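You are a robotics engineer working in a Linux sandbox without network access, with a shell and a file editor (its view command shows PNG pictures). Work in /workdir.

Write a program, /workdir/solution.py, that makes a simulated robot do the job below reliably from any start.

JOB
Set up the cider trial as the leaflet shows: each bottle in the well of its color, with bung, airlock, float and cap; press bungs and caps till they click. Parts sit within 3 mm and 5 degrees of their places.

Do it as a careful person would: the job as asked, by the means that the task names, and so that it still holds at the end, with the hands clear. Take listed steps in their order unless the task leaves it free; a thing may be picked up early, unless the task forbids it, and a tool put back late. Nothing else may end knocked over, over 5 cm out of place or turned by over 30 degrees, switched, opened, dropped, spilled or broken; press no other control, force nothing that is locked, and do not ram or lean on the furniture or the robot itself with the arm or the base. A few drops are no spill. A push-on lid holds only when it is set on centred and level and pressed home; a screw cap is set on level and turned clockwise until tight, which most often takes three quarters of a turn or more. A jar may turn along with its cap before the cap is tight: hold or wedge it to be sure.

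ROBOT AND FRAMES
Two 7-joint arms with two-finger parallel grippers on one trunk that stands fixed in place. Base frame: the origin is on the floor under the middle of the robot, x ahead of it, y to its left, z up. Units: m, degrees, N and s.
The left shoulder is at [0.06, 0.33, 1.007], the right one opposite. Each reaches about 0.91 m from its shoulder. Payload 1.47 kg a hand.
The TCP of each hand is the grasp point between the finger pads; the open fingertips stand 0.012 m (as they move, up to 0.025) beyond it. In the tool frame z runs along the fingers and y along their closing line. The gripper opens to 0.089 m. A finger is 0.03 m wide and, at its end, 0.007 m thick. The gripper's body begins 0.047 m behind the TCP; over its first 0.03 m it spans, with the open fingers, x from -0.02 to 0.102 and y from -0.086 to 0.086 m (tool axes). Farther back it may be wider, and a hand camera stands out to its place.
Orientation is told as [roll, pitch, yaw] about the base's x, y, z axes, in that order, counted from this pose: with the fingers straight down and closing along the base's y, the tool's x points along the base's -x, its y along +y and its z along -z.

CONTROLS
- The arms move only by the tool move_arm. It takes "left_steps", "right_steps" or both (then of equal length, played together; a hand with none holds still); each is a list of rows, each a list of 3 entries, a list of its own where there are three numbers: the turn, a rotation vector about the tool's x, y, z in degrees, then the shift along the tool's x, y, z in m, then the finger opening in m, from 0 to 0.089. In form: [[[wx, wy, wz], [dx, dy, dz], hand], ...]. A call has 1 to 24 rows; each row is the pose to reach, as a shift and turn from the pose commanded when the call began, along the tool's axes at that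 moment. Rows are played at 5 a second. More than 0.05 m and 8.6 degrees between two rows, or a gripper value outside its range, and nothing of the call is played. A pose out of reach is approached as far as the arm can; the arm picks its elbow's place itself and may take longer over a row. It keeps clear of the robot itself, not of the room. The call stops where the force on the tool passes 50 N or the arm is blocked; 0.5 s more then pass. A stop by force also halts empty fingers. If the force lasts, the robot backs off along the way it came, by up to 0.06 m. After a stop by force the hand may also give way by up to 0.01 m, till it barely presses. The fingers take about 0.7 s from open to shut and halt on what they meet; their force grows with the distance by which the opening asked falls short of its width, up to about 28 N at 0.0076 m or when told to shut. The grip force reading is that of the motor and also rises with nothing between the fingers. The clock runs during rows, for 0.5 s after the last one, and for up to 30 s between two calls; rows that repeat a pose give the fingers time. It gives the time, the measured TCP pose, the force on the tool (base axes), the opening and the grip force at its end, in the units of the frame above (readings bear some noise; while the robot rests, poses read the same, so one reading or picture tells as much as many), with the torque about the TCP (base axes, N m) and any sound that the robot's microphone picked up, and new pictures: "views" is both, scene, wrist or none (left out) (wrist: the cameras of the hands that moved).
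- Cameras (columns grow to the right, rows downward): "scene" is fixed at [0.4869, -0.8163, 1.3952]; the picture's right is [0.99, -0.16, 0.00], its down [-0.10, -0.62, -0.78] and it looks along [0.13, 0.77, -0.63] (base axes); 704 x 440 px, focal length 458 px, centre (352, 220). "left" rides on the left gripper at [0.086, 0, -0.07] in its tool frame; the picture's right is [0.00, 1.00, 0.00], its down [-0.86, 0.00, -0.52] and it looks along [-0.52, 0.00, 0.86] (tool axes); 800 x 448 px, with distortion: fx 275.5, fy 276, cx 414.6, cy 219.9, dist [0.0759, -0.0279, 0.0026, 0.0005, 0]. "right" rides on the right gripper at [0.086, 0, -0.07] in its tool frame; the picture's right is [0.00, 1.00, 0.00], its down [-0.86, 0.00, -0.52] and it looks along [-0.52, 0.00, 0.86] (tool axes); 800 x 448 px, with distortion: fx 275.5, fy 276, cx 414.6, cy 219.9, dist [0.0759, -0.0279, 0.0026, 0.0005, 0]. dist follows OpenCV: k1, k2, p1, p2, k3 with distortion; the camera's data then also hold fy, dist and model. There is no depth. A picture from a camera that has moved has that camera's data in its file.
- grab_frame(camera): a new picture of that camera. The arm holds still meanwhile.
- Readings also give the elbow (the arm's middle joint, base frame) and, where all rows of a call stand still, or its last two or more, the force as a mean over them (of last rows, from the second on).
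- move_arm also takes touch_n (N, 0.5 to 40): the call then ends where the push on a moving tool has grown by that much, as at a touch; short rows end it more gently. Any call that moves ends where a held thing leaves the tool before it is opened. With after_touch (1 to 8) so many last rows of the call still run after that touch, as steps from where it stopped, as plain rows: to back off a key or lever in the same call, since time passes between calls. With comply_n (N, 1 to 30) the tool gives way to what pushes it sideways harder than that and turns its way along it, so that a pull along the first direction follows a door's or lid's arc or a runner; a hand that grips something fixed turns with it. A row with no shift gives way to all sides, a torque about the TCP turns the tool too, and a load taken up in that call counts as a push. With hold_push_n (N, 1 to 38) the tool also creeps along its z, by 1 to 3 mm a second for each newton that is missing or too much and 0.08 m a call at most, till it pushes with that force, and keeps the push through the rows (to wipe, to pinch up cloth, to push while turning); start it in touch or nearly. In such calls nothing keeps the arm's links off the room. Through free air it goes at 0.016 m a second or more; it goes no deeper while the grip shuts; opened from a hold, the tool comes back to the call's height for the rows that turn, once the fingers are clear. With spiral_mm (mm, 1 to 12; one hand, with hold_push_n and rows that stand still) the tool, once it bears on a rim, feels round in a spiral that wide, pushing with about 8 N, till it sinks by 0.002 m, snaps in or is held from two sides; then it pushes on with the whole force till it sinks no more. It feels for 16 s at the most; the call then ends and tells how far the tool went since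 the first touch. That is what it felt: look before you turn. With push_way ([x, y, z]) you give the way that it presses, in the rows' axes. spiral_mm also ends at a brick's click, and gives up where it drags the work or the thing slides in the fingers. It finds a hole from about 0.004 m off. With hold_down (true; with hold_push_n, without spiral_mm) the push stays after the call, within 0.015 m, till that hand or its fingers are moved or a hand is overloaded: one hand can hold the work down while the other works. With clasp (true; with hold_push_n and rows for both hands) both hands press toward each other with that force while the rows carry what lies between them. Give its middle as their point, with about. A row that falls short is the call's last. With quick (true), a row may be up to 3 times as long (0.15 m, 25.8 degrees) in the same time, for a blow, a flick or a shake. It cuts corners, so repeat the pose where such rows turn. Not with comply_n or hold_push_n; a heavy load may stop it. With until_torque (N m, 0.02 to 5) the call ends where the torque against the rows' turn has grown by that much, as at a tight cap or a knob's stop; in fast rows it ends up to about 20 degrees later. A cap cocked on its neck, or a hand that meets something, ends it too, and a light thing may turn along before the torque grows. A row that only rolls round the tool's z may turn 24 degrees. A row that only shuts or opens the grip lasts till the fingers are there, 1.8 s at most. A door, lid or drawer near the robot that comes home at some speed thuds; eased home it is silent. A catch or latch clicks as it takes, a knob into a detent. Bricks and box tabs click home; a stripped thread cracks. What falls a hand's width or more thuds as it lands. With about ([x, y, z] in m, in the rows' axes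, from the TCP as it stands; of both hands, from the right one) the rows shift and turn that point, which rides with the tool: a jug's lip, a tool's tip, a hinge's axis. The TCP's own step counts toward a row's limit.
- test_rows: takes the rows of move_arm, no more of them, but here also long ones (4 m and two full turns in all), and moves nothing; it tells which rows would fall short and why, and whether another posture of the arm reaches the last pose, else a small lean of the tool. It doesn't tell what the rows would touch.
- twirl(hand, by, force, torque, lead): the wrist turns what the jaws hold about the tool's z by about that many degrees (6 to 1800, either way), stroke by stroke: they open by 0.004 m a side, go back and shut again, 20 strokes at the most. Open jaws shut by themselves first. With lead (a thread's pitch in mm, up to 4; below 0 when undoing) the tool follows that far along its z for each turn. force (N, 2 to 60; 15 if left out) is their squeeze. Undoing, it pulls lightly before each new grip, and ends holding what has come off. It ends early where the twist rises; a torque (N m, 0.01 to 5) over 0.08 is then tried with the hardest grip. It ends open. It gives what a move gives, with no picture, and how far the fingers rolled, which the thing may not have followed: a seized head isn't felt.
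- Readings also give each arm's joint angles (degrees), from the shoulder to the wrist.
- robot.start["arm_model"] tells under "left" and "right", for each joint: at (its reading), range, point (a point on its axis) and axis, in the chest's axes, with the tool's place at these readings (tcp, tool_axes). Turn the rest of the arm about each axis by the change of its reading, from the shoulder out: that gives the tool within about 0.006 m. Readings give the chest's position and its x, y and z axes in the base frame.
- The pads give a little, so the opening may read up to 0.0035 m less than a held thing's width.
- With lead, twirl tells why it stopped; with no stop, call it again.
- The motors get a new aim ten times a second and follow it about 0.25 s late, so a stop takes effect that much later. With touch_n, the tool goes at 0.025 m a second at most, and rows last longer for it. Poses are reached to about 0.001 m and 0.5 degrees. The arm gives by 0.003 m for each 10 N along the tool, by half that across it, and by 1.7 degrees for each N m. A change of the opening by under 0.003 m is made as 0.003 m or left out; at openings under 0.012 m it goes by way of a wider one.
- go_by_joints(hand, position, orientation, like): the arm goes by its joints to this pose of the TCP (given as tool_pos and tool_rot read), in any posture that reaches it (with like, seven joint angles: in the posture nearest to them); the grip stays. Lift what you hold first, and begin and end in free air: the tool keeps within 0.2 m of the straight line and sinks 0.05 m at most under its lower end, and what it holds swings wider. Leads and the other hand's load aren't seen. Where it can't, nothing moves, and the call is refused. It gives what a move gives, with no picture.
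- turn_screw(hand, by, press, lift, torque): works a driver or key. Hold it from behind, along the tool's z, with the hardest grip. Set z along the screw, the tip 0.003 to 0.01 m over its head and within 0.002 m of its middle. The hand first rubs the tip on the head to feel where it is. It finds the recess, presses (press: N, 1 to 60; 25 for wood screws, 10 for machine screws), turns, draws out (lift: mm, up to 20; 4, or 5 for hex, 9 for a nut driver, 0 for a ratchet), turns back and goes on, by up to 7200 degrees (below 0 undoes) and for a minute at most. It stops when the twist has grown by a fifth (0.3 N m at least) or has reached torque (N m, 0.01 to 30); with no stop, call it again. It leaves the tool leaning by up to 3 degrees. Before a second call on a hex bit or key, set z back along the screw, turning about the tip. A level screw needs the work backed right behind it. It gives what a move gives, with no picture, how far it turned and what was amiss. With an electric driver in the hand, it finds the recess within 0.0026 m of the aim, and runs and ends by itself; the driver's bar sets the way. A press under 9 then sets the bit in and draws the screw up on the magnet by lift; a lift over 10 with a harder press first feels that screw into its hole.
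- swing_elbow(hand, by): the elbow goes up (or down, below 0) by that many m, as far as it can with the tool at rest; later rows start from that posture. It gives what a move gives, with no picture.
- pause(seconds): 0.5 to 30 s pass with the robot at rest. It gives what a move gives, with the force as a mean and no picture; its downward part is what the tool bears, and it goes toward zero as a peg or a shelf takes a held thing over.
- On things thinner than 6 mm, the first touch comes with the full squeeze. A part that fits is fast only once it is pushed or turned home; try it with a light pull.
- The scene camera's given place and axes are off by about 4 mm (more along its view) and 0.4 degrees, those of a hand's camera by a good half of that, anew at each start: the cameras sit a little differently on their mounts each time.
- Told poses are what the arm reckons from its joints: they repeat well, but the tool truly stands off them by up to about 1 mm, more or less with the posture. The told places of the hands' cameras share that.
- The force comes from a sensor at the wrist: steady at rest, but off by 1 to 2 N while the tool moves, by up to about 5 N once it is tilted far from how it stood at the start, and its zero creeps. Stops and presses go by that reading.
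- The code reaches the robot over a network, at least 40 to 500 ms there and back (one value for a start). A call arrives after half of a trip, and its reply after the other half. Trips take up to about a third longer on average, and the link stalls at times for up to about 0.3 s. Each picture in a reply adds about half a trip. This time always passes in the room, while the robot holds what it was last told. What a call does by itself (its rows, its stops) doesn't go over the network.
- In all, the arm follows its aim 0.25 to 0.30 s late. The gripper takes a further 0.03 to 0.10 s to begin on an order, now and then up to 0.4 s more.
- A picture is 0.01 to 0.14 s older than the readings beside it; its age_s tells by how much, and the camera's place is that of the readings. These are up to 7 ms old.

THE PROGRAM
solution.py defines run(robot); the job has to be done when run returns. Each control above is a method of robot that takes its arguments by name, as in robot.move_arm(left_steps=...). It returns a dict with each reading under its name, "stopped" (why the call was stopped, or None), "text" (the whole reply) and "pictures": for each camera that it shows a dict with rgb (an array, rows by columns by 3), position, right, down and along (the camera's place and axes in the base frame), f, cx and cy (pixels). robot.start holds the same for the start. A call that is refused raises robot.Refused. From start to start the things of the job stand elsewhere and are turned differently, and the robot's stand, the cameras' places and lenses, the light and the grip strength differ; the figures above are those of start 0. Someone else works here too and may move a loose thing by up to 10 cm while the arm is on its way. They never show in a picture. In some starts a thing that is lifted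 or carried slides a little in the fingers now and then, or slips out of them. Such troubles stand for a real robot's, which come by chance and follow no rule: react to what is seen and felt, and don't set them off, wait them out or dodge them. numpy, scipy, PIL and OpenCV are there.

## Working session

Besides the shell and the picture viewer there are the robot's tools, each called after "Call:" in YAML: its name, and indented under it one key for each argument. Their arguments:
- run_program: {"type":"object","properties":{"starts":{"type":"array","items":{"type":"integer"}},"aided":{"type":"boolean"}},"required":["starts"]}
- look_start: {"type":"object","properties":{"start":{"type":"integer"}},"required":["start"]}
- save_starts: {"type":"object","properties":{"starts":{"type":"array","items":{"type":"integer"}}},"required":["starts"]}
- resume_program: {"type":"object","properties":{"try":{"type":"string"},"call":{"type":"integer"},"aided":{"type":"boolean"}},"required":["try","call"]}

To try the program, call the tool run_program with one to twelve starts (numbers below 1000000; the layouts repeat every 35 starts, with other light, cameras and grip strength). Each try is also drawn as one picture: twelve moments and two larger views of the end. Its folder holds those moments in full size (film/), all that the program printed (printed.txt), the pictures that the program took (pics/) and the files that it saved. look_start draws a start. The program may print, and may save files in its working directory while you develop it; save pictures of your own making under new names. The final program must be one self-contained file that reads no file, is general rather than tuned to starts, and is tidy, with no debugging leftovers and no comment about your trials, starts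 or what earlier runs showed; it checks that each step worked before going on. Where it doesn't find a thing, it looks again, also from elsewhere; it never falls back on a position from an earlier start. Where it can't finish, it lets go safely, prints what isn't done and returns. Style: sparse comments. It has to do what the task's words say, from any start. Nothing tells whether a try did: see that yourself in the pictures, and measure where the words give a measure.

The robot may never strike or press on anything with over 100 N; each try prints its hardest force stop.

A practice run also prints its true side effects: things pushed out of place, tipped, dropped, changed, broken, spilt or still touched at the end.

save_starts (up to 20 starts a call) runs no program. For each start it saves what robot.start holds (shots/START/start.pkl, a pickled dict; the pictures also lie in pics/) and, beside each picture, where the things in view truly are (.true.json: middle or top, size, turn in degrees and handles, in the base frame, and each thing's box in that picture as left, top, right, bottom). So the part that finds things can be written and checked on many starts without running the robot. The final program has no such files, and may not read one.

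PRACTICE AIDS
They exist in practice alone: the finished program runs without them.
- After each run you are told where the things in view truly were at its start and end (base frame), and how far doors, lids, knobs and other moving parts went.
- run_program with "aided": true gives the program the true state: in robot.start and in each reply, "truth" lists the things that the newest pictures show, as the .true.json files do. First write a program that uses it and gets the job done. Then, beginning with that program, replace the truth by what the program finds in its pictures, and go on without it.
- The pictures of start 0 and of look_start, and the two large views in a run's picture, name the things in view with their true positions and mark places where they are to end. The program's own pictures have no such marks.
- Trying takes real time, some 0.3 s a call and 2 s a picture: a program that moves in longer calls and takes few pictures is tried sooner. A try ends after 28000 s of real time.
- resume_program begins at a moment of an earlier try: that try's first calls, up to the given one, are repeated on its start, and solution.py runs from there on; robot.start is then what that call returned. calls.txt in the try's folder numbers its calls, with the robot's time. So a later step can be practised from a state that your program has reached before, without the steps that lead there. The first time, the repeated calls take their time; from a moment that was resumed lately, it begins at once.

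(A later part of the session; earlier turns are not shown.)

```bash
cd /workdir/dev; cat v3.py; sed -n 1,400p m2.py
```

```text
def standing(part):
    return abs(part.axis[2]) > 0.8


def sloped(azimuth, slope):
    return heading(azimuth) * np.cos(np.radians(slope)) + UP * np.sin(np.radians(slope))


def placed(kind, place, axis, floor):
    """A part with this axis that touches the floor, with its body over the place."""
    part = Part(kind, np.zeros(3), axis)
    return Part(kind, np.r_[(place - part.body)[:2], floor - part.bottom()], axis)


def resting(kind, place, axis, floor):
    """The same, once it has settled from that axis."""
    stays = abs(axis[2]) > 0.8 and kind is not AIRLOCK
    return placed(kind, place, UP * np.sign(axis[2]) if stays else sloped(bearing(axis), kind.slope), floor)


def filled(part, views):
    """The share of a part's silhouette that has its colour."""
    points = np.concatenate([part.body + share * (part.pieces()[0] - part.body) for share in (0.4, 0.6, 0.8)])
    values = [[0.0]]
    for view in views:
        uv = view.project(points)
        values.append(sample(view.shows(part.kind.name), uv)[view.inside(uv)])
    return float(np.concatenate(values).mean())


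def plain(part, views):
    """True if the middle of the part's top shows nothing but one colour."""
    points = part.top + rings(*((radius, 0) for radius in np.arange(0.001, 0.01, 0.002)))
    return all(np.linalg.norm(sample(view.edges(None), view.project(points)).std(0)) < 0.13 for view in views)


def hollowness(part, views):
    """How much the top face looks like an open end, a light rim round a dim inside: above 0 if it does."""
    radius, axes, values = part.kind.width / 2, lean(part.axis), []
    for view in views:
        if angle(part.axis, unit(view.eye - part.top)) < 64:
            uv = [view.project(part.top + rings((radius - inset, 0)) @ axes.T) for inset in (0.001, 0.0016, 0.0042)]
            outer, inner, inside = (np.log(sample(view.rgb, ring).sum(1) + 20) for ring in uv)
            values += list((np.maximum(outer, inner) - inside)[view.inside(uv[0])])
    return np.median(values) - 0.16 if len(values) > 20 else 0.0


def identify(kind, views, place, floors, slopes=(0,)):
    """The pose in which a part near this place best explains the pictures, and how well it does."""
    axes = [UP] + [-UP] * (kind is BUNG)
    azimuths = {BOTTLE: [], FLOAT: range(0, 180, 15), CAP: range(0, 180, 20)}.get(kind, range(0, 360, 20))
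    axes += [sloped(azimuth, kind.slope + slope) for azimuth in azimuths for slope in slopes]
    parts = [placed(kind, place, axis, floor) for axis in axes for floor in floors]
    for search, keep in ((0.016, 10), (0.008, 4), (0, 1)):
        fits = [measure(part, views, kind.fallen, search, 0.005, 0.001 if kind is BOTTLE else 0.15) for part in parts]
        scored = sorted(((quality * ramp(filled(part, views), 0.1, 0.55), part) for part, quality in fits), key=lambda s: -s[0])
        parts = [part for _, part in scored[:keep]]
    score, part = scored[0]
    if standing(part):
        axis = UP * np.sign(part.axis[2])
        level, quality = measure(Part(kind, part.middle + axis * kind.height / 2, axis), views, kind.fallen, 0.003)
        part = level if quality > score - 0.1 else part
    return part, score


def right_way_round(part, views):
    """The part, turned end for end if the pictures show its open end where its top should be."""
    if part.kind in (FLOAT, CAP):
        top, bottom = (hollowness(end, views) for end in (part, part.flipped()))
        if top > bottom:
            return part.flipped()
    return part


OPEN = 0.089
SPARE = 0.022
BOARD = 0.008
SLACK = 0.015
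GENTLE, STEEP = 52, 68
SHIFTED = "it has shifted in the fingers"
PRESSING_EDGE = np.array([-0.015, 0, fingertip(0.0)])


class Trouble(Exception):
    """A step did not go as planned."""


class Impasse(Trouble):
    """The same, where trying again is unlikely to help."""


def hand_points(gap):
    """Points on the fingers, the gripper's body, the camera and the wrist, in the tool frame."""
    tip, half = fingertip(gap), gap / 2
    blocks = [((-0.015, 0.015), (half, half + 0.008), (tip - 0.012, tip)),
              ((-0.015, 0.015), (half, half + 0.012), (tip - 0.045, tip - 0.012)),
              ((-0.017, 0.017), (half, half + 0.042), (-0.075, tip - 0.05)),
              ((-0.02, 0.102), (0, 0.035), (-0.077, -0.047)),
              ((-0.058, 0.11), (0, 0.04), (-0.12, -0.082)),
              ((-0.04, 0.04), (0, 0.04), (-0.2, -0.13)),
              ((-0.115, 0.045), (0, 0.055), (-0.28, -0.21))]
    points = np.concatenate([box(*(np.linspace(a, b, 2 + int((b - a) / 0.014)) for a, b in block)) for block in blocks])
    return np.concatenate([points, points * [1, -1, 1]])


def azimuth_of(tool):
    return bearing(np.cross(UP, tool[:, 1]))


def hold_tilt(part, tool):
    """The tilt at which the hand holds this part upright."""
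    x, _, z = part.axis @ tool
    return np.degrees(np.arctan2(x, -z))


def mountable(part, tool, steepest=STEEP):
    return 15 < hold_tilt(part, tool) < steepest and abs(part.axis @ tool[:, 1]) < 0.3


class Grasp:
    """A way to take a part, with the fingers closing across it or, if it lies, on its ends."""

    def __init__(self, part, azimuth, tilt, spare):
        kind, self.azimuth, self.tilt, self.spare, self.width = part.kind, azimuth, tilt, spare, part.kind.width
        if standing(part):
            self.tool = lean(part.axis * np.sign(part.axis[2])) @ aim(azimuth, tilt)
        else:
            quarters = round(wrap(azimuth - bearing(part.axis)) / 90)
            self.tool = aim(bearing(part.axis) + 90 * quarters, tilt)
            self.width = kind.height if quarters % 2 else kind.width
        self.gap = min(self.width + spare, OPEN)
        level = part.bottom() + 0.0025
        if mountable(part, self.tool):
            down, slant, below = -part.axis, hold_tilt(part, self.tool), kind.grip / 2
            centre = part.top + down * below
        else:
            down, slant = -UP, tilt
            centre = part.body if self.width == kind.width else part.middle
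            if standing(part):
                centre = np.r_[centre[:2], max(level, part.middle[2] - 0.012) + 0.005]
            below = 0.005 if standing(part) else min(centre[2] - level, 0.013, 0.6 * spare)
        side = 1 if slant >= 0 else -1
        behind = side * min(below * np.tan(np.radians(45 - abs(slant))), 0.015)
        corner = centre + down * below - behind * np.cross(self.tool[:, 1], down)
        self.tcp = corner - self.tool @ [-0.015 * side, 0, fingertip(self.width)]
        self.tcp += max(level - 0.0005 - self.tcp[2] - fingers_lowest(self.tool, self.width), 0) * (UP + down * [1, 1, 0])

    def renewed(self, part):
        return Grasp(part, self.azimuth, self.tilt, self.spare)

    def held(self, part):
        """The part in the tool's frame, once the fingers have centred it."""
        axis, middle = part.axis @ self.tool, (part.middle - self.tcp) @ self.tool
        axis = unit(axis * [1, 0, 1]) if abs(axis[1]) < 0.5 else np.array([0, np.sign(axis[1]), 0])
        return Part(part.kind, middle * [1, 0, 1] + axis * part.kind.height / 2, axis)


def carried(held, tcp, tool):
    return Part(held.kind, tcp + tool @ held.top, tool @ held.axis)


def fingers_lowest(tool, gap):
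    return (box([-0.015, 0.015], [0], [fingertip(gap)]) @ tool[2]).min()


class Hand:
    """One arm. tcp and tool follow the pose last commanded, from which the rows of a move count."""

    def __init__(self, robot, name):
        self.robot, self.name, self.reply = robot, name, robot.start
        self.side = 1 if name == "left" else -1
        self.shoulder = np.array(robot.start["chest position"]) + [0.06, 0.33 * self.side, 0]
        self.tcp, self.tool = self.measured()
        self.gap, self.load, self.width, self.clicked = OPEN, None, 0.0, False
        self.mount, self.gains = np.zeros(6), np.ones(3)
        self.failed = []

    def read(self, key):
        return np.array(self.reply[f"{self.name}_{key}"])

    def measured(self):
        return self.read("tool_pos"), Rotation.from_euler("xyz", self.read("tool_rot"), degrees=True).as_matrix() @ FLIP

    def sync(self):
        self.tcp, self.tool = self.measured()

    def shuns(self, azimuth):
        """How often a move from about this side has failed with the part in work."""
        return sum(abs(wrap(azimuth - before)) < 25 for before in self.failed)

    def radial(self, point):
        return bearing(point - self.shoulder)

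    def slack(self, tcp, tool):
        """How far within the arm's reach a pose lies."""
        x, y, z = (tcp - self.shoulder) @ tool - [0, 0, 0.247]
        return 0.6488 - np.hypot(z, np.hypot(x, y) - 0.076)

    def reaches(self, tcp, tool, rise=0.0):
        return (abs(wrap(azimuth_of(tool) - self.radial(tcp))) < 116
                and min(self.slack(tcp, tool), self.slack(tcp + rise * UP, tool)) > SLACK)

    def call(self, control, **arguments):
        try:
            reply = getattr(self.robot, control)(**arguments)
        except self.robot.Refused:
            raise Trouble("the robot refused a move")
        self.clicked |= "snap" in str(reply.get("heard"))
        return reply

    def unfold(self):
        """Brings the arm into its working posture, with the elbow up and the camera on top."""
        orientation = Rotation.from_matrix(aim(0, 30) @ FLIP).as_euler("xyz", degrees=True).tolist()
        for x, y, z in ((0.52, 0.42, 1.12), (0.58, 0.33, 1.1), (0.5, 0.25, 1.1), (0.6, 0.45, 1.15)):
            with contextlib.suppress(Trouble):
                self.reply = self.call("go_by_joints", hand=self.name, position=[x, y * self.side, z],
                                       orientation=orientation, like=[0, 0, 0, 130, 0, 0, 0])
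                break
        self.sync()

    def twisted(self):
        return np.abs(self.read("joint angles")[::2]).max() > 85

    def play(self, poses, **options):
        """One call through these poses. True if it ran to its end."""
        rows = [[Rotation.from_matrix(self.tool.T @ tool).as_rotvec(degrees=True).tolist(),
                 ((tcp - self.tcp) @ self.tool).tolist(), float(self.gap)] for tcp, tool in poses]
        self.reply = self.call("move_arm", **{self.name + "_steps": rows}, views="none", **options)
        stopped = self.reply["stopped"]
        self.tcp, self.tool = self.measured() if stopped or "hold_push_n" in options else poses[-1]
        if self.load and self.read("finger_gap") < self.width - 0.004:
            self.load, self.gap = None, self.width + 0.01
            raise Trouble("it slipped out of the fingers")
        return not stopped

    def follow(self, poses, speed, rest=2, **options):
        """Moves through these poses, by at most speed a row. True if nothing stopped it."""
        rows, last = [], (self.tcp, self.tool)
        for k, (tcp, tool) in enumerate(poses):
            shift, spin = tcp - last[0], Rotation.from_matrix(last[1].T @ tool).as_rotvec()
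            length = max(np.linalg.norm(shift) / speed, np.linalg.norm(spin) / np.radians(7))
            if length > 0.4 or k == len(poses) - 1:
                count = int(length) + 1
                rows += [(last[0] + shift * i / count, last[1] @ turn(spin * i / count)) for i in range(1, count + 1)]
                last = (tcp, tool)
        rows += [last] * rest
        return all(self.play(rows[k:k + 24], **options) for k in range(0, len(rows), 24))

    def go(self, tcp, speed=0.015, **options):
        return self.follow([(tcp, self.tool)], speed, **options)

    def glide(self, poses, speed, within=0.002, **options):
        """A move through free air, which has to arrive."""
        goal, axes = poses[-1]
        for _ in range(3):
            done = self.follow(poses, speed, **options)
            self.sync()
            miss = max(np.linalg.norm(self.tcp - goal), 0.08 * np.abs(self.tool - axes).max())
            if not done or not within < miss < 0.02:
                break
            poses, speed = poses[-1:], 0.01
        if not done or miss > 0.005:
            self.failed.append(azimuth_of(axes))
            raise Trouble("the arm did not get through")

    def shift(self, by, speed=0.015):
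        self.glide([(self.tcp + by, self.tool)], speed)

    def push(self, firm):
        """Presses down with the fingertips' edge kept on one vertical, till it has clicked and the push is firm."""
        free, back, after = self.read("contact_force"), -heading(self.radial(self.tcp)), 0
        start = self.tcp + self.tool @ PRESSING_EDGE
        for step in range(15):
            force, (tcp, tool) = self.read("contact_force") - free, self.measured()
            after += self.clicked
            if after and (force[2] > firm or after > 2 and force[2] > 8):
                return
            sideways = force * [0.0002, 0.0003, 0] + (start - tcp - tool @ PRESSING_EDGE) * [1, 1, 0]
            if not self.go(self.tcp + sideways - 0.004 * UP + 0.0006 * (step > 0) * back, 0.0022, rest=1):
                break
        if not self.clicked:
            self.play([(self.tcp, self.tool)] * 14, hold_push_n=38, push_way=(unit(0.2 * back - UP) @ self.tool).tolist())

    def set_gap(self, gap):
        self.gap = gap
        self.play([(self.tcp, self.tool)] * 3)

    def let_go(self, gap):
        self.load = None
        self.set_gap(gap)

    def look(self):
        picture = self.call("grab_frame", camera=self.name)["pictures"][self.name]
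        return View(picture, *self.measured(), self.read("finger_gap"), self.mount, self.gains)

    def adjust(self, views, table):
        """Sets the camera's white balance by the table top and its mount by the open fingers."""
        wood = colours_at(views[-1], box(np.arange(0.55, 0.85, 0.01), np.arange(-0.22, 0.22, 0.01), [table]))
        self.gains = np.array([180, 143, 93]) / np.median(wood[(wood[:, 0] > 1.3 * wood[:, 2]) & (wood[:, 0] > 50)], 0)
        self.mount = calibrate([self.renew(view) for view in views])[0]
        return [self.renew(view) for view in views]

    def renew(self, view):
        return View(view.lens, view.tcp, view.tool, view.gap, self.mount, self.gains)


def cells(points):
    index = np.rint((points[..., :2] - GRID[0, 0, :2]) / STEP).astype(int)
    return np.clip(index[..., 0], 0, GRID.shape[0] - 1), np.clip(index[..., 1], 0, GRID.shape[1] - 1)


def raise_ground(ground, points):
    mask = np.zeros(ground.shape, np.uint8)
    cv2.fillConvexPoly(mask, cv2.convexHull(np.int32(np.column_stack(cells(points)[::-1]))), 1)
    np.maximum(ground, mask * np.float32(points[:, 2].max()), out=ground)


def widen(ground, margin, how=cv2.MORPH_DILATE):
    return cv2.morphologyEx(ground, how, np.uint8(disc(margin) > 0.4))


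def patches(mask, radius):
    """The convex hulls of those patches of a mask that are wider than a disc."""
    solid = widen(widen(np.uint8(mask), 0.01, cv2.MORPH_CLOSE), radius, cv2.MORPH_OPEN)
    count, labels = cv2.connectedComponents(solid)
    hulls = np.zeros(mask.shape, np.float32)
    for label in range(1, count):
        raise_ground(hulls, GRID[labels == label] + UP)
    return hulls


def depth_inside(mask):
    return cv2.distanceTransform(np.uint8(mask), cv2.DIST_L2, 5) * STEP


def overlap(ground, points, tcp, tool):
    """How far these points of the tool frame would lie under the ground's surface."""
    points = tcp + points @ tool.T
    return (ground[cells(points)] - points[:, 2]).max()


class Site:
    """A well and the parts that stand in it so far."""

    def __init__(self, colour, mouth):
        self.colour, self.mouth, self.parts = colour, mouth, []

    def base(self):
        """The part that takes the next one; the cap goes onto the airlock, like the float."""
        return self.parts[min(len(self.parts), 3) - 1]

    def seat(self):
        return self.base().top if self.parts else self.mouth

    def home(self, kind):
        return Part(kind, self.seat() + (kind.height - kind.sink) * UP)


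class Job:
    def __init__(self, robot):
        self.robot = robot
        self.hands = [Hand(robot, "left"), Hand(robot, "right")]
        self.active = self.hands[0]
        self.table = 0.74
        self.fixed = np.full(GRID.shape[:2], self.table + 0.16, np.float32)
        self.loose, self.sites, self.troubles = [], [], []

    # Moving

    def known(self):
        return self.loose + [part for site in self.sites for part in site.parts]

    def ground(self, margin=0.0, without=()):
        """The height of everything known, with each thing grown sideways by the margin."""
        ground = self.fixed.copy()
        if self.sites:
            raise_ground(ground, block_corners(self.block))
        for part in self.known():
            if part not in without:
                for piece in part.pieces():
                    raise_ground(ground, piece)
        return widen(ground, margin) if margin else ground

    def use(self, hand):
        if self.active is not hand:
            self.park(self.active)
        self.active = hand

    def park(self, hand):
        """Takes the hand up and aside, where a twisted arm has room to unfold."""
        tcp = np.array([0.5, 0.48 * hand.side, 1.1])
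        try:
            self.travel(hand, tcp, aim(hand.radial(tcp), 30))
        except Trouble:
            if hand.tcp[2] < 1.02:
                raise
            return hand.unfold()
        if hand.twisted():
            hand.unfold()

    def travel(self, hand, goal, tool):
        """Goes to a pose over all that stands between; a load is kept as low as that allows."""
        ends = [azimuth_of(hand.tool), azimuth_of(tool)]
        first, last = (turn(np.radians(-azimuth) * UP) @ axes for azimuth, axes in zip(ends, (hand.tool, tool)))
        spin = Rotation.from_matrix(first.T @ last).as_rotvec()
        length = apart(goal, hand.tcp) + 0.12 * (np.radians(abs(ends[1] - ends[0])) + np.linalg.norm(spin))
        points = hand_points(hand.width if hand.load else max(hand.gap, hand.read("finger_gap")))
        if hand.load:
            points = np.concatenate([points, hand.load.points()])
        margin = 0.011 if hand.load else 0.02
        ground, poses = self.ground(margin + 0.003), []
        shares = np.linspace(0, 1, int(length / 0.01) + 2)
        for share in shares:
            tcp = hand.tcp + share * (goal - hand.tcp)
            axes = turn(np.radians(np.interp(share, [0, 1], ends)) * UP) @ first @ turn(share * spin)
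            if hand.load:
                tcp[2] = min(hand.tcp[2], goal[2])
            if 0 < share < 1 and not (hand.load and hand.load.kind is BOTTLE):
                leans = (axes @ turn([0, np.radians(by), 0]) for by in sorted(range(-60, 61, 2), key=abs))
                axes = next((leant for leant in leans if hand.slack(tcp, leant) > SLACK / 2), axes)
            poses.append((tcp + max(overlap(ground, points, tcp, axes) + margin, 0) * UP, axes))
        heights = np.array([tcp[2] for tcp, _ in poses])
        heights[[0, -1]] = np.maximum(heights[[0, -1]], [hand.tcp[2], goal[2]])
        heights = (heights - 1.5 * length * np.abs(shares[:, None] - shares)).max(1)
        heights = np.minimum(np.maximum.accumulate(heights), np.maximum.accumulate(heights[::-1])[::-1])
        poses = [(np.r_[tcp[:2], z], axes) for (tcp, axes), z in zip(poses, heights)]
        hand.glide(poses[:1] * 2 + poses + [(goal, tool)], 0.02 if hand.load else 0.04)

    def overlook(self, hand, point, height=0.17):
        """A picture from above the point, or from as near to there as the arm gets."""
        self.use(hand)
        if hand.twisted():
            self.park(hand)
        ground, points, azimuth = self.ground(0.015), hand_points(OPEN), hand.radial(point)
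        for back, tilt in itertools.product(np.arange(0, 0.6, 0.02), (30, 35, 40, 45, 50)):
            tool = aim(azimuth, tilt)
            tcp = point + height * UP - back * heading(azimuth) - tool @ [0.086, 0, -0.07]
            tcp = tcp + max(overlap(ground, points, tcp, tool) + 0.02, 0) * UP
            if hand.reaches(tcp, tool):
                break
        hand.gap = OPEN
        self.travel(hand, tcp, tool)
        return hand.look()

    def nearest_hand(self, point):
        return min(self.hands, key=lambda hand: apart(hand.shoulder, point) - 0.08 * (hand is self.active))

    # Finding things

    def survey(self):
        for hand in self.hands:
            hand.unfold()
        views = []
        for hand in self.hands[::-1]:
            self.use(hand)
            taken = []
            for x, y, z in ((0.58, 0.33, 1.05), (0.66, 0.2, 1.0), (0.62, 0.05, 1.0)):
                tcp = np.array([x, y * hand.side, z])
                self.travel(hand, tcp, aim(hand.radial(tcp), 45))
                taken.append(hand.look())
            views += hand.adjust(taken, self.table)
        for y in (0.0, 0.3, -0.3, 0.15, -0.15, 0.5, -0.5, None):
            if self.take_stock(views) or y is None:
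                break
            point = np.array([0.72, y, self.table])
            views.append(self.overlook(self.nearest_hand(point), point, 0.35))
        if not self.sites:
            raise Trouble("the block was not found")
        self.map_table(views)

    def take_stock(self, views):
        """Finds the block and the parts. True if all are there."""
```

```bash
cd /workdir/dev; sed -n 400,863p m2.py
```

```text
        """Finds the block and the parts. True if all are there."""
        block, quality = find_block(views, self.table + BLOCK_SIZE[2])
        if quality < 0.5:
            return False
        self.table, loose = block[2] - BLOCK_SIZE[2], []
        for kind in (BOTTLE, BUNG, CAP, AIRLOCK, FLOAT):
            loose += find_standing(kind, views, self.table + BOARD, loose)[:3]
        self.block, self.loose = block, loose
        self.sites = [Site(colour, None) for colour in well_tints(views, block)]
        self.move_block(block)
        bottles = [part for part in loose if part.kind is BOTTLE]
        for bottle in bottles:
            bottle.colour = label_tint(views, bottle.top, [other.top for other in bottles if other is not bottle])
        return len(loose) == 15 and all(np.linalg.norm(thing.colour) > 0.15 for thing in bottles + self.sites)

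    def move_block(self, block):
        block[3] -= np.pi * round((block[3] - self.block[3]) / np.pi)
        origin, axes = block_pose(block)
        for site, mouth in zip(self.sites, origin + WELLS @ axes.T):
            for part in site.parts:
                part.top = part.top + mouth - site.mouth
            site.mouth = mouth
        self.block = block

    def map_table(self, views):
        """Marks the bare table top, the boards under the parts, the airlocks' rack and what stands behind."""
        tops = np.array([part.top for part in self.loose] + [self.block[:3]])
        block = np.zeros(GRID.shape[:2], np.float32)
        raise_ground(block, block_corners(self.block, 0.012))
        wood = np.max([np.prod(layer(view, "wood", self.table), axis=0) for view in views], axis=0)
        bare = cv2.blur(wood, (3, 3)) > 0.5
        near = np.min([apart(GRID, part.top) for part in self.loose], axis=0, initial=1) < 0.07
        board = patches(near & ~bare & (block == 0), 0.012) > 0
        self.floors = [(bare | (block > 0)) & ~board & (GRID[..., 0] > tops[:, 0].min() - 0.05), board]
        self.fixed = np.float32(self.table + BOARD * board)
        row = [part.top for part in self.loose if part.kind is AIRLOCK]
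        if len(row) > 1:
            along = unit(max((a - b for a, b in itertools.combinations(row, 2)), key=np.linalg.norm) * [1, 1, 0])
            ends = box([-0.032, 0.032], [-0.016, 0.016], [-0.055]) @ [along, np.cross(UP, along), UP]
            raise_ground(self.fixed, np.concatenate([top + ends for top in row]))
        behind = ~bare & ~board & (block == 0) & (GRID[..., 0] > tops[:, 0].max() + 0.04) & (np.abs(GRID[..., 1]) < 0.56)
        inside = depth_inside(widen(patches(behind, 0.022), 0.015))
        self.fixed = np.maximum(self.fixed, (inside > 0) * np.minimum(self.table + 0.06 + 1.7 * inside, self.table + 0.3))

    def look_past(self, point, height):
        """A picture from above the point with the known parts left out."""
        view = self.overlook(self.nearest_hand(point), point, height)
        for part in self.known():
            for piece in part.pieces():
                view.hide(piece)
        return view

    def search(self, part):
        """Finds a part that has moved or fallen."""
        best, likeliest = 0.42, None
        for found, score in self.sightings(part):
            if score > best:
                best, likeliest = score, found
            if best > 0.58:
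                break
        if not likeliest:
            raise Impasse("it was not found")
        part.move(likeliest)
        self.loose.append(part)

    def sightings(self, part):
        """Things that may be the part, as (pose, score), from close by at first and then from all over the table."""
        kind, views, tried = part.kind, [], []
        start = np.r_[np.clip(self.active.tcp[0], 0.62, 0.8), self.active.tcp[1], self.table]
        sweep = box([0.6, 0.8], np.arange(-0.6, 0.61, 0.2), [self.table])
        ground = self.ground(without=self.known())
        possible = (widen(np.uint8(self.floors[0] | self.floors[1]), 0.02) > 0) & (ground < self.table + 0.05)
        possible &= np.min([apart(GRID, hand.shoulder) for hand in self.hands], axis=0) < 0.83
        if kind in (AIRLOCK, FLOAT):
            possible &= np.abs(ground - self.block[2]) > 1e-5
        for point in [start + [0, -0.07, 0], start + [0, 0.07, 0], *sorted(sweep, key=lambda p: apart(p, start))]:
            views = views[-3:] + [self.look_past(point, 0.32)]
            if len(views) < 2:
                continue
            raised = ground + (0.05 if kind is BOTTLE else 0.013)
            places = [(part.body, part.bottom())] * (not tried)
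            places += [(place, ground[cells(place)])
                       for _, place in spots(views, kind.name, min(kind.width / 2, 0.015), [raised], 4, possible)]
            guesses = [identify(kind, views, place, [floor]) for place, floor in places
                       if all(apart(place, other) > 0.02 for other in tried)]
            for guess, score in sorted(guesses, key=lambda g: -g[1])[:2]:
                if score > 0.35 and all(apart(guess.body, other) > 0.01 for other in tried):
                    tried.append(guess.body)
                    yield self.examine(guess)

    def examine(self, guess):
        """Tells from close pictures how a part lies."""
        top = guess.summit()
        azimuth = self.nearest_hand(top).radial(top)
        views = [self.look_past(top + reach * heading(azimuth + off), 0.17)
                 for off, reach in ((180, 0.08), (75, 0.09), (-75, 0.09))]
        part, score = identify(guess.kind, views, guess.body, self.table + np.array([0.002, 0.012, 0.023, 0.034]), (0, -25, 25))
        if score > 0.42 and part.kind in (FLOAT, CAP) and not standing(part):
            views += [self.look_past(end.top + 0.085 * heading(bearing(end.axis)), 0.135) for end in (part, part.flipped())]
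            part = measure(part, views, part.kind.fallen, 0, 0.002, 0.05)[0]
        return right_way_round(part, views), score

    # Planning

    def grasps(self, hand, part, grounds):
        """The grasps that this hand can reach and has room for, amply or barely, best first, as (cost, grasp)."""
        radial, bottom = hand.radial(part.middle), part.bottom()
        grounds = [np.where(ground < bottom + 0.005, np.minimum(ground, bottom), ground) for ground in grounds]
        best = 60 if part.axis[2] < -0.8 else 30
        if standing(part):
            ways = itertools.product(radial + np.arange(-105, 106, 15), (30, 35, 40, 45, 20, 60))
        else:
            ways = itertools.product(bearing(part.axis) + np.arange(0, 360, 90), (30, 45, 60, 15, 0, -15, -25, -30))
        found = []
        for azimuth, tilt in ways:
            for ground, spare, rise, cost in zip(grounds, (SPARE, 0.01), (0.08, 0.04), (0, 2)):
                grasp = Grasp(part, azimuth, tilt, spare)
                if (hand.reaches(grasp.tcp, grasp.tool, rise)
                        and overlap(ground, hand_points(grasp.gap), grasp.tcp, grasp.tool) < 0):
                    cost += abs(wrap(azimuth - radial)) / 60 + abs(tilt - best) / 60 + (grasp.width != part.kind.width)
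                    cost += apart(hand.shoulder, part.top) / 2 + 1.5 * hand.shuns(azimuth)
                    found.append((cost, grasp))
                    break
        return sorted(found, key=lambda f: f[0])

    def delivery(self, hand, held, site, ground):
        """The azimuth from which the hand can set what it holds into the site, or None."""
        kind, tilt = held.kind, hold_tilt(held, np.eye(3))
        for azimuth in sorted(hand.radial(site.mouth) + np.array([0, 15, -15, 30, -30, 45, -45, 60, -60]), key=hand.shuns):
            tool = aim(azimuth, tilt)
            tcp = site.seat() + (kind.height - min(kind.sink, 0.026)) * UP - tool @ held.top
            if hand.reaches(tcp, tool, 0.05) and overlap(ground, hand_points(kind.width + SPARE), tcp, tool) < 0:
                return azimuth
        return None

    def surroundings(self, part, site):
        """The ground round a part, with and without a margin, and the ground round its site."""
        return [self.ground(0.003, [part]), self.ground(0, [part])], self.ground(0.003, [part] + site.parts)

    def direct_plan(self, part, site, near, around, steepest=GENTLE):
        """The best (cost, hand, grasp) that takes the part straight to the site, or None."""
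        plans = []
        for hand in self.hands:
            for cost, grasp in self.grasps(hand, part, near):
                if (mountable(part, grasp.tool, steepest)
                        and self.delivery(hand, grasp.held(part), site, around) is not None):
                    plans.append((cost + 0.05 * (hand is not self.active), hand, grasp))
                    break
        return min(plans, key=lambda plan: plan[0], default=None)

    def free_spots(self, part):
        """Places on the table or a board, well back from the edges, where a part can be set down."""
        ground = self.ground(without=[part])
        room = np.max([depth_inside(floor & (ground < self.table + height + 0.004))
                       for floor, height in zip(self.floors, (0, BOARD))], axis=0)
        score = (room > 0.048) * (np.abs(GRID[..., 1]) < 0.5) * (1 + 10 * np.minimum(room, 0.08) - GRID[..., 0])
        return [place + ground[cells(place)] * UP for _, place in peaks(score * (GRID[..., 0] < 0.76), GRID, 0.06, 14)]

    def setting(self, held, spot, tool):
        """Where the TCP is when the held part, or else a fingertip, meets the floor at the spot."""
        part = carried(held, np.zeros(3), tool)
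        return spot - part.body * [1, 1, 0] - min(part.bottom(), fingers_lowest(tool, part.kind.width) - 0.002) * UP

    def settings(self, hand, held, spots_free, ground):
        """The ways to set down what a hand holds, as (cost, spot, tool, the pose in which it comes to rest)."""
        kind, upright = held.kind, hold_tilt(held, np.eye(3))
        ends = [0] if kind is BOTTLE else [0, 90 - kind.slope, 180]
        tilts = {np.clip(round(wrap(upright - end)), -30, 60) for end in ends} | {30}
        points = hand_points(min(max(kind.width, abs(held.axis[1]) * kind.height) + SPARE, OPEN))
        for spot, off, tilt in itertools.product(spots_free, range(-105, 106, 21), tilts):
            tool = aim(hand.radial(spot) + off, tilt)
            tcp, axis = self.setting(held, spot, tool), tool @ held.axis
            if hand.reaches(tcp, tool, 0.08) and overlap(ground, points, tcp, tool) < 0:
                rest = resting(kind, spot, axis, spot[2])
                if kind is not BOTTLE or axis[2] > 0.99:
                    cost = abs(off) / 120 + abs(tilt - 30) / 120 + angle(axis, rest.axis) / 15 + (1 - rest.axis[2]) ** 2
                    yield cost + 1.5 * hand.shuns(azimuth_of(tool)), spot, tool, rest

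    def detours(self, part, near):
        """The ways to take a part and set it down otherwise, best first, as (cost, its new pose, the move)."""
        best, spots_free = {}, self.free_spots(part)
        for hand in self.hands:
            for cost, grasp in self.grasps(hand, part, near)[:4]:
                for more, spot, tool, rest in self.settings(hand, grasp.held(part), spots_free, near[0]):
                    key, total = (*spot, *rest.axis.round(1)), cost + more + 2 * apart(spot, part.body)
                    changed = apart(spot, part.body) > 0.05 or angle(rest.axis, part.axis) > 30
                    if changed and total < best.get(key, [np.inf])[0]:
                        best[key] = (total, rest, (hand, grasp, (spot, tool)))
        return sorted(best.values(), key=lambda option: option[0])

    def plan(self, part, site):
        """(hand, grasp, None) to mount the part now, or (hand, grasp, (spot, tool)) to set it down better first."""
        near, around = self.surroundings(part, site)
        options = []
        for steepest in (STEEP,) if part.kind is AIRLOCK else (GENTLE, STEEP):
            direct = self.direct_plan(part, site, near, around, steepest)
            if direct:
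                return direct[1], direct[2], None
            options = options or self.detours(part, near)
            for cost, rest, move in options:
                if cost < options[0][0] + 2.5 and self.direct_plan(rest, site, near[:1], around, steepest):
                    return move
        if not options:
            raise Impasse("no hand can get at it")
        return options[0][2]

    # Handling

    def refine(self, part, views, allowed, axis):
        """Measures a part anew. False if it has moved by more than allowed or points away from this axis."""
        upright = part.axis[2] > 0.995
        sights, swing = (part.kind.close, 0.001) if upright else (part.kind.fallen, 0.03 if standing(part) else 0.15)
        pose, quality = measure(part, views[-1:], sights, 0.012, 0.001, swing)
        if quality < 0.5:
            raise Trouble("it is not where it was")
        if part.kind in (FLOAT, CAP) and hollowness(pose, views[-1:]) > 0:
            part.move(pose.flipped())
            return False
        moved = np.linalg.norm(np.cross(pose.middle - part.middle, unit(part.middle - views[-1].eye))) > allowed
        part.move(pose if moved else measure(pose, views, sights, 0, 0.003, swing)[0])
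        return not moved and angle(part.axis, axis) < 8

    def pick(self, hand, part, grasp):
        """Takes the part. False if it turned out to lie a little otherwise."""
        views, axis = [self.overlook(hand, part.summit())], part.axis
        if not self.refine(part, views, 0.009, axis):
            return False
        grasp = grasp.renewed(part)
        above = part.summit()[2] + 0.01 - grasp.tcp[2] - fingers_lowest(grasp.tool, grasp.width)
        hand.gap = grasp.gap
        self.travel(hand, grasp.tcp + above * UP, grasp.tool)
        for rest in (above, 0):
            views.append(hand.look())
            if not self.refine(part, views, 0.004, axis):
                return False
            grasp = grasp.renewed(part)
            path = [(grasp.tcp + above * UP, grasp.tool), (grasp.tcp, grasp.tool)]
            if rest and not hand.follow(path, 0.006, touch_n=8):
                hand.failed.append(grasp.azimuth)
                raise Trouble("a finger met something")
        grasp.tcp, grasp.tool = views[-1].tcp, views[-1].tool
        hand.set_gap(0.0)
        hand.width = float(hand.read("finger_gap"))
        if not -(0.01 if part.kind is BUNG else 0.004) < hand.width - grasp.width < 0.004:
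            hand.failed.append(grasp.azimuth)
            hand.let_go(grasp.gap)
            raise Trouble("the fingers did not close on it")
        hand.load = grasp.held(part)
        self.loose.remove(part)
        return True

    def put_down(self, hand, part, spot, tool):
        tcp = self.setting(hand.load, spot, tool)
        self.travel(hand, tcp + 0.025 * UP, tool)
        hand.go(tcp - 0.008 * UP, 0.003, touch_n=4)
        self.release(hand, part, resting(part.kind, spot, tool @ hand.load.axis, spot[2]))
        self.loose.append(part)

    def release(self, hand, part, pose):
        part.move(pose)
        hand.let_go(min(max(hand.width, part.kind.width) + SPARE, OPEN))
        hand.shift((part.summit()[2] + 0.015 - hand.tcp[2] - fingers_lowest(hand.tool, hand.gap)) * UP, 0.01)

    def sight_seat(self, site, view, sure):
        """Measures the opening that the held part is to enter. False if the block has been moved."""
        if site.parts:
            base = site.base()
            pose, quality = measure(base, [view], base.kind.close, 0.006, 0.0005)
            if quality > 0.6:
                base.move(pose)
                return True
        else:
            block, quality = fit_block([view], self.block, 0.006, [0.003, 0.003, 0.001, 0.01])
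            if quality > 0.5:
                self.move_block(block)
                return True
        before, (block, found) = site.mouth, find_block([view], self.block[2])
        if found > 0.45:
            self.move_block(block)
        if apart(site.mouth, before) > 0.004:
            return False
        if sure and quality < 0.45:
            raise Impasse("its seat is not as it was")
        return True

    def sight_load(self, hand, view):
        """Measures how the part sits in the fingers now. False if it has turned in them."""
        before = carried(hand.load, view.tcp, view.tool)
        now, quality = find_held(before, view)
        if quality < 0.56:
            if SHIFTED in self.troubles:
                return True
            raise Trouble(SHIFTED)
        turned = angle(now.axis, before.axis) > {BUNG: 9, CAP: 5}.get(now.kind, 2.5)
        axis = now.axis if turned else before.axis
        hand.load = Part(now.kind, (now.top - view.tcp) @ view.tool, unit(axis @ view.tool * [1, 0, 1]))
        return not turned

    def line_up(self, hand, site):
        """Holds the part upright just short of the site, sights both and gives the TCP at which they meet."""
        kind = hand.load.kind
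        for _ in range(4):
            azimuth = self.delivery(hand, hand.load, site, self.ground(0.003, site.parts))
            if azimuth is None or not mountable(hand.load, np.eye(3), STEEP + 6):
                raise Trouble("it cannot be set in as it is held")
            tilt = hold_tilt(hand.load, np.eye(3))
            tool, back = aim(azimuth, tilt), (0.055 + 0.002 * max(tilt - 45, 0)) * heading(azimuth)
            self.travel(hand, site.seat() + (kind.height + 0.02) * UP - back - tool @ hand.load.top, tool)
            view = hand.look()
            if self.sight_load(hand, view) & self.sight_seat(site, view, tilt < GENTLE):
                break
        return site.seat() - hand.tool @ (hand.load.top - kind.height * hand.load.axis)

    def insert(self, hand, part, site):
        kind = part.kind
        depth, force, enough = {BOTTLE: (0.032, 14, 0.02), BUNG: (0.019, 11, 0.0045), AIRLOCK: (0.027, 5, 0.014),
                                FLOAT: (0.019, 5, 0.014), CAP: (0.011, 5, 0.003)}[kind]
        for nudge in ((0, 0), (0, 0), (0.002, 0), (-0.002, 0), (0, 0.002), (0, -0.002)):
            entry, tool = self.line_up(hand, site) + np.r_[nudge, 0], hand.tool
            hand.glide([(entry + 0.018 * UP, tool), (entry + 0.005 * UP, tool)], 0.012, 0.0006, touch_n=10)
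            free, end = hand.read("contact_force"), entry - depth * UP - 0.002 * (kind is BUNG) * heading(hand.radial(entry))
            hand.go(end, 0.002, touch_n=force)
            if (entry - hand.measured()[0])[2] < enough:
                hand.glide([(entry + 0.005 * UP, tool)], 0.008)
                if (hand.read("contact_force") - free)[2] > -2:
                    continue
                hand.go(end, 0.002, touch_n=force)  # It is in after all: the bottle has come up with it.
            return self.release(hand, part, site.home(kind))
        raise Trouble("it does not go in")

    def seated(self, part, site):
        """Looks whether the part stands in its seat. If it is there at all, it counts as found."""
        kind, home = part.kind, site.home(part.kind)
        hand = max(self.hands, key=lambda h: (self.pressing(h, home.top, 0) is not None, h is self.active))
        across = np.cross(UP, heading(hand.radial(home.top)))
        views = [self.overlook(hand, home.top + side * across, 0.15) for side in (-0.025, 0.025)]
        pose, quality = measure(home, views, kind.seated, 0.004, 0.004)
        rise = (pose.top - home.top)[2]
        good = quality > 0.55 and apart(pose.top, home.top) < 0.004 and -0.005 < rise < (0.012 if kind is BUNG else 0.005)
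        if kind is FLOAT:
            good = good and plain(pose, views)
        if good:
            part.move(pose if kind in (BUNG, CAP) else Part(kind, np.r_[pose.top[:2], home.top[2]]))
        else:
            pose, score = identify(kind, views, home.top, site.seat()[2] - np.array([0.024, 0.013, 0.003]), range(-75, 76, 25))
            if score < 0.8:
                return False
            part.move(pose)
        self.loose.append(part)
        return good

    def pressing(self, hand, point, off):
        """The pose in which the shut fingertips touch the point, or None if it is out of reach."""
        for tilt in (30, 35, 40, 45):
            tool = aim(hand.radial(point) + off, tilt)
            tcp = point - tool @ PRESSING_EDGE
            if hand.reaches(tcp, tool, 0.05):
                return tcp, tool
        return None

    def press(self, part, site):
        """Presses a bung or cap home, from other sides too if need be. True once it has clicked."""
        hand = self.active
        for off, ahead in ((0, 0), (60, 0), (-60, 0), (0, 0.005), (0, -0.005)):
            pose = self.pressing(hand, part.top + ahead * heading(hand.radial(part.top)), off)
            if pose:
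                hand.gap = 0.0
                self.travel(hand, pose[0] + 0.025 * UP, pose[1])
                hand.glide([(pose[0] + 0.003 * UP, pose[1])], 0.015, 0.001)
                hand.push(24 if part.kind is BUNG else 8)
                hand.glide([(pose[0] + 0.015 * UP, pose[1])], 0.01)
                if hand.clicked:
                    part.move(Part(part.kind, np.r_[part.top[:2], site.home(part.kind).top[2]]))
                    return True
        return False

    def recover(self, part):
        """Leaves the hand empty and clear after trouble."""
        hand = self.active
        hand.go(hand.tcp + 0.04 * UP)
        hand.sync()
        if hand.load:
            ways = list(self.settings(hand, hand.load, self.free_spots(part), self.ground(0.003)))
            if not ways:
                raise Trouble("there is no place to set it down")
            _, spot, tool, _ = min(ways, key=lambda way: way[0] + 2 * apart(way[1], hand.tcp)
                                   + abs(azimuth_of(way[2]) - azimuth_of(hand.tool)) / 120)
            self.put_down(hand, part, spot, tool)

    def mount(self, part, site):
        """Sets one part into a site, whatever happens to it on the way."""
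        self.troubles, trouble = [], None
        for hand in self.hands:
            hand.clicked, hand.failed = False, []
        for _ in range(16):
            try:
                if trouble:
                    self.loose = [other for other in self.loose if other is not part]
                    self.recover(part)
                    trouble = None
                if part not in self.loose and apart(self.active.tcp, site.mouth) < 0.09 and self.seated(part, site):
                    if part.kind not in (BUNG, CAP) or self.press(part, site):
                        self.loose.remove(part)
                        return site.parts.append(part)
                if part not in self.loose:
                    self.search(part)
                hand, grasp, stop = self.plan(part, site)
                if not self.pick(hand, part, grasp):
                    continue
                if stop:
                    self.put_down(hand, part, *stop)
                else:
                    self.insert(hand, part, site)
            except Trouble as error:
                trouble = str(error)
                print(f"The {part.kind.name}: {trouble}.")
                self.troubles.append(trouble)
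                if self.troubles.count(trouble) >= (2 if isinstance(error, Impasse) else 4):
                    break
        self.recover(part)

    def choose(self, kind, site):
        """The part for this site: the bottle of its colour, or else the one that is easiest to bring."""
        parts = [part for part in self.loose if part.kind is kind]
        if kind is BOTTLE:
            sites = [site] + [other for other in self.sites if other is not site and not other.parts]
            parts += [Part(kind, site.mouth) for _ in sites[len(parts):]]
            return max(itertools.permutations(parts), key=lambda order: sum(
                unit(part.colour + 1e-9) @ unit(other.colour) for part, other in zip(order, sites)))[0]

        def cost(part):
            plan = self.direct_plan(part, site, *self.surroundings(part, site))
            return (plan[0] if plan else 10) + part.top[0]

        return min(parts, key=cost, default=Part(kind, site.mouth))

    def work(self):
        self.survey()
        for level, kind in 2 * list(enumerate(KINDS)):
            supply = np.mean([part.top for part in self.loose if part.kind is kind] or [self.block[:3]], axis=0)
            for site in 2 * sorted(self.sites, key=lambda site: -apart(site.mouth, supply)):
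                if len(site.parts) == level:
                    self.mount(self.choose(kind, site), site)

    def finish(self):
        """Lowers whatever is still held till it touches, lets go and takes the hand away."""
        hand = self.active
        if hand.load:
            with contextlib.suppress(Trouble):
                hand.go(np.r_[hand.tcp[:2], self.table], 0.005, touch_n=4)
            hand.let_go(min(hand.width + SPARE, OPEN))
        self.park(hand)


def run(robot):
    job = Job(robot)
    for step in (job.work, job.finish):
        try:
            step()
        except Trouble as trouble:
            print(f"Stopped, as {trouble}.")
    for number, count in enumerate([len(site.parts) for site in job.sites] or [0, 0, 0], 1):
        if count < len(KINDS):
            print(f"Not done in well {number}: {', '.join(kind.name for kind in KINDS[count:])}.")
```

```bash
cd /workdir/dev; cat ev.sh; ls -d ../runs/026*; cat ../runs/026_start39/out.txt | cut -c1-220 | tail -70; cat t35.py
```

```text
#!/bin/bash
# ev.sh RUN : compact event list
for r in /workdir/runs/$1; do echo "== $(basename $r)"; grep "DROP\|HOOK\|unfold\|PRINT\|=examine\|heard thud\|passed its\|=plan.*R(\|Error" $r/out.txt | sed 's/PRINT The //; s/  */ /g' | cut -c1-${3:-110} | head -${2:-22}; done
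../runs/026_start36
../runs/026_start37
../runs/026_start38
../runs/026_start39
../runs/026_start40
../runs/026_start41
../runs/026_start42
../runs/026_start66
 642.4   =pick True
 642.4  >insert #329  right cap[ 0.5949 -0.4113  0.7595] site[0.747 0.083]
 655.0 PRINT The cap: the arm did not get through.
 655.0  >recover #332  cap[ 0.5949 -0.4113  0.7595]
 655.9   >put_down #333  right cap[ 0.5949 -0.4113  0.7595] [ 0.654 -0.078  0.739] R(2,35)
 662.4    stopped stopped in row 11 (right hand): the force on the tool changed by as much as was asked; the
 662.4     release at [ 0.6515 -0.0778  0.7703] F [ 0.4 -0.2 -0.1] part z 0.7519
 665.5  >plan #337  cap[ 0.654  -0.078   0.7511] site[0.747 0.083]
 665.5   =plan (left G(-34,30,w39) None)
 665.5  >pick #337  left cap[ 0.654  -0.078   0.7511] G(-34,30,w39)
 678.5    unfold right [ -83.   45.  112.   98.  117.  -79. -132.] [  3. -25. -14. 127.  -0.  48. -11.]
 687.3    =measure (cap[ 0.6542 -0.0772  0.7511] 1.000)
 687.3    =measure (cap[ 0.6542 -0.0772  0.7511] 1.000)
 689.3    =measure (cap[ 0.6541 -0.0771  0.7507] 1.000)
 689.3    =measure (cap[ 0.6542 -0.0772  0.7509] 1.000)
 691.5    =measure (cap[ 0.6538 -0.0773  0.7506] 0.773)
 691.5    =measure (cap[ 0.6541 -0.0772  0.7511] 0.893)
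 693.2   =pick True
 693.2  >insert #349  left cap[ 0.6541 -0.0772  0.7511] site[0.747 0.083]
 701.1    =find_held (cap[0.6923 0.1025 0.9804] 0.973)
 701.1    =measure (airlock[0.7446 0.0839 0.9508] 1.000)
 707.9     release at [0.7438 0.0843 0.9742] F [-0.2 -0.3  2.6] part z 0.9539
 711.1  >seated #357  cap[0.7446 0.0839 0.9548] site[0.747 0.083]
 714.8    =measure (cap[0.7449 0.0841 0.9555] 0.994)
 714.8   =seated True
 714.8  >press #361  cap[0.7449 0.0841 0.9555] site[0.747 0.083]
 723.3    heard snap
 725.0   =press True
 725.0 >mount #368  cap[ 0.6854 -0.4116  0.7568] site[ 0.76  -0.001]
 725.0  >plan #368  cap[ 0.6854 -0.4116  0.7568] site[ 0.76  -0.001]
 725.0   =plan (right G(-7,30,w39) None)
 725.0  >pick #368  right cap[ 0.6854 -0.4116  0.7568] G(-7,30,w39)
 737.4    =measure (cap[ 0.6846 -0.4114  0.7581] 1.000)
 737.4    =measure (cap[ 0.6846 -0.4115  0.7615] 1.000)
 739.3    =measure (cap[ 0.6853 -0.4117  0.7613] 0.957)
 739.3    =measure (cap[ 0.6847 -0.4115  0.7594] 0.935)
 741.7    =measure (cap[ 0.6848 -0.4115  0.7594] 0.944)
 741.7    =measure (cap[ 0.6847 -0.4115  0.7593] 0.935)
 743.6   =pick True
 743.6  >insert #377  right cap[ 0.6847 -0.4115  0.7593] site[ 0.76  -0.001]
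 755.7    =find_held (cap[ 0.7105 -0.0242  0.9827] 1.000)
 755.7    =measure (airlock[ 0.76   -0.0013  0.9506] 1.000)
 762.4     release at [ 0.76   -0.0017  0.975 ] F [0.3 0.1 2. ] part z 0.9545
 765.6  >seated #385  cap[ 0.76   -0.0013  0.9546] site[ 0.76  -0.001]
 769.2    =measure (cap[ 0.76   -0.0014  0.9557] 0.971)
 769.2   =seated True
 769.2  >press #389  cap[ 0.76   -0.0014  0.9557] site[ 0.76  -0.001]
 782.9    heard snap
 785.0   =press True
 785.0 >mount #400  cap[ 0.7749 -0.4115  0.7598] site[ 0.773 -0.085]
 785.0  >plan #400  cap[ 0.7749 -0.4115  0.7598] site[ 0.773 -0.085]
 785.0   =plan (right G(-7,30,w39) None)
 785.0  >pick #400  right cap[ 0.7749 -0.4115  0.7598] G(-7,30,w39)
 795.1    =measure (cap[ 0.7747 -0.4116  0.7605] 1.000)
 795.1    =measure (cap[ 0.7746 -0.4116  0.7622] 1.000)
 797.0    =measure (cap[ 0.7754 -0.4117  0.7618] 0.989)
 797.0    =measure (cap[ 0.7747 -0.4116  0.7598] 0.994)
 799.3    =measure (cap[ 0.7746 -0.4114  0.7597] 0.925)
 799.3    =measure (cap[ 0.7747 -0.4115  0.7599] 0.938)
 801.3   =pick True
 801.3  >insert #409  right cap[ 0.7747 -0.4115  0.7599] site[ 0.773 -0.085]
 810.9    =find_held (cap[ 0.7195 -0.1024  0.98  ] 1.000)
 810.9    =measure (airlock[ 0.7724 -0.085   0.9506] 1.000)
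 817.7     release at [ 0.7731 -0.0849  0.975 ] F [-0.4 -0.6  2.2] part z 0.9541
 820.8  >seated #416  cap[ 0.7724 -0.085   0.9546] site[ 0.773 -0.085]
 824.5    =measure (cap[ 0.7729 -0.0847  0.9552] 0.989)
 824.5   =seated True
 824.5  >press #420  cap[ 0.7729 -0.0847  0.9552] site[ 0.773 -0.085]
 839.4    heard snap
 841.5   =press True
from lg import *
G=L(sys.argv[1])
for i in range(int(sys.argv[2]),int(sys.argv[3])):
    e=G[i]
    if 'time_s' not in e: continue
    h=sys.argv[4];p=np.array(e[h+'_tool_pos']);R=Rotation.from_euler('xyz',e[h+'_tool_rot'],degrees=True).as_matrix()@FLIP;s=''
    for k in sys.argv[5:]:
        T=[t for t in e['truth'] or [] if t['name'].endswith(NAME[k])]
        if T: t=min(T,key=lambda t:np.linalg.norm(p-t['centre']));s+=' %s t%d'%(t['centre'],t['tilt'])
    sh=np.array([.06,.33 if h=='left' else -.33,1.007]);x,y,z=(p-sh)@R-[0,0,.247]
    print(i,e['time_s'],p,'az%.0f t%.0f'%(azimuth_of(R),np.degrees(np.arctan2(R[2,0],-R[2,2]))),'sl%.0f'%(1000*(.6488-np.hypot(z,np.hypot(x,y)-.076))),'F',np.round(e[h+'_contact_force']),'g',e[h+'_finger_gap'],s,'STOP'*bool(e['stopped']),'short'*any('reach' in k for k in e))
```

```bash
cd /workdir/dev; grep -n "PRINT" ../runs/026_start39/out.txt; awk '$1>470 && $1<505' ../runs/026_start39/out.txt | cut -c1-200; python t35.py 026_start39 328 334 right cap; tail -5 ../runs/026_start39/out.txt | cut -c1-300; ls ../runs/026_start39; cat ../runs/026_start39/printed.txt | tail -5
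```

```text
68: 174.2 PRINT The bung: dropped.
210: 498.4 PRINT The float: it cannot be set in as it is held.
279: 655.0 PRINT The cap: the arm did not get through.
 470.1  >seated #242  airlock[ 0.7719 -0.0856  0.9504] site[ 0.773 -0.085]
 473.9    =measure (airlock[ 0.7725 -0.0853  0.9508] 0.973)
 473.9   =seated True
 473.9 >mount #246  float[ 0.5952 -0.3447  0.787 ] site[0.747 0.083]
 473.9  >plan #246  float[ 0.5952 -0.3447  0.787 ] site[0.747 0.083]
 473.9   =plan (right G(-2,35,w26) None)
 473.9  >pick #246  right float[ 0.5952 -0.3447  0.787 ] G(-2,35,w26)
 479.4    =measure (float[ 0.595  -0.3454  0.7876] 1.000)
 479.4    =measure (float[ 0.595  -0.3454  0.7904] 1.000)
 481.3    =measure (float[ 0.5954 -0.3452  0.7906] 1.000)
 481.3    =measure (float[ 0.5951 -0.3453  0.7897] 1.000)
 483.7    =measure (float[ 0.595  -0.3454  0.7898] 1.000)
 483.7    =measure (float[ 0.5951 -0.3453  0.79  ] 1.000)
 485.6   =pick True
 485.6  >insert #253  right float[ 0.5951 -0.3453  0.79  ] site[0.747 0.083]
 498.4    =find_held (float[0.693  0.053  1.0075][-0.07 -0.04  1.  ] 0.974)
 498.4    =measure (airlock[0.744  0.0835 0.9506] 1.000)
 498.4 PRINT The float: it cannot be set in as it is held.
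 498.4  >recover #257  float[ 0.5951 -0.3453  0.79  ]
 500.4   >put_down #258  right float[ 0.5951 -0.3453  0.79  ] [0.6   0.015 0.739] R(33,31)
328 642.4 [ 0.5927 -0.4105  0.7781] az-9 t35 sl307 F [ 1. -0. -0.] g 0.0384  [0.595, -0.411, 0.754] t0  
329 647.9 [ 0.6355 -0.22    0.8157] az8 t35 sl265 F [ 1. -0. -0.] g 0.0384  [0.638, -0.22, 0.791] t0  
330 653.4 [ 0.6797 -0.0208  0.8659] az24 t35 sl159 F [ 1.  0. -0.] g 0.0384  [0.682, -0.019, 0.841] t0  
331 655.0 [0.6851 0.0082 0.9175] az27 t35 sl137 F [ 1.  0. -1.] g 0.0384  [0.687, 0.01, 0.893] t0  short
332 655.9 [0.6841 0.0071 0.9233] az27 t35 sl138 F [ 1. -0. -0.] g 0.0384  [0.686, 0.008, 0.899] t0  short
333 659.6 [ 0.6514 -0.0784  0.7948] az2 t35 sl198 F [ 1.  0. -1.] g 0.0384  [0.654, -0.078, 0.77] t0  
 824.5    =measure (cap[ 0.7729 -0.0847  0.9552] 0.989)
 824.5   =seated True
 824.5  >press #420  cap[ 0.7729 -0.0847  0.9552] site[ 0.773 -0.085]
 839.4    heard snap
 841.5   =press True
cal.pkl
calls.txt
film
film.png
log.pkl
out.txt
pics
printed.txt
solution.py
```

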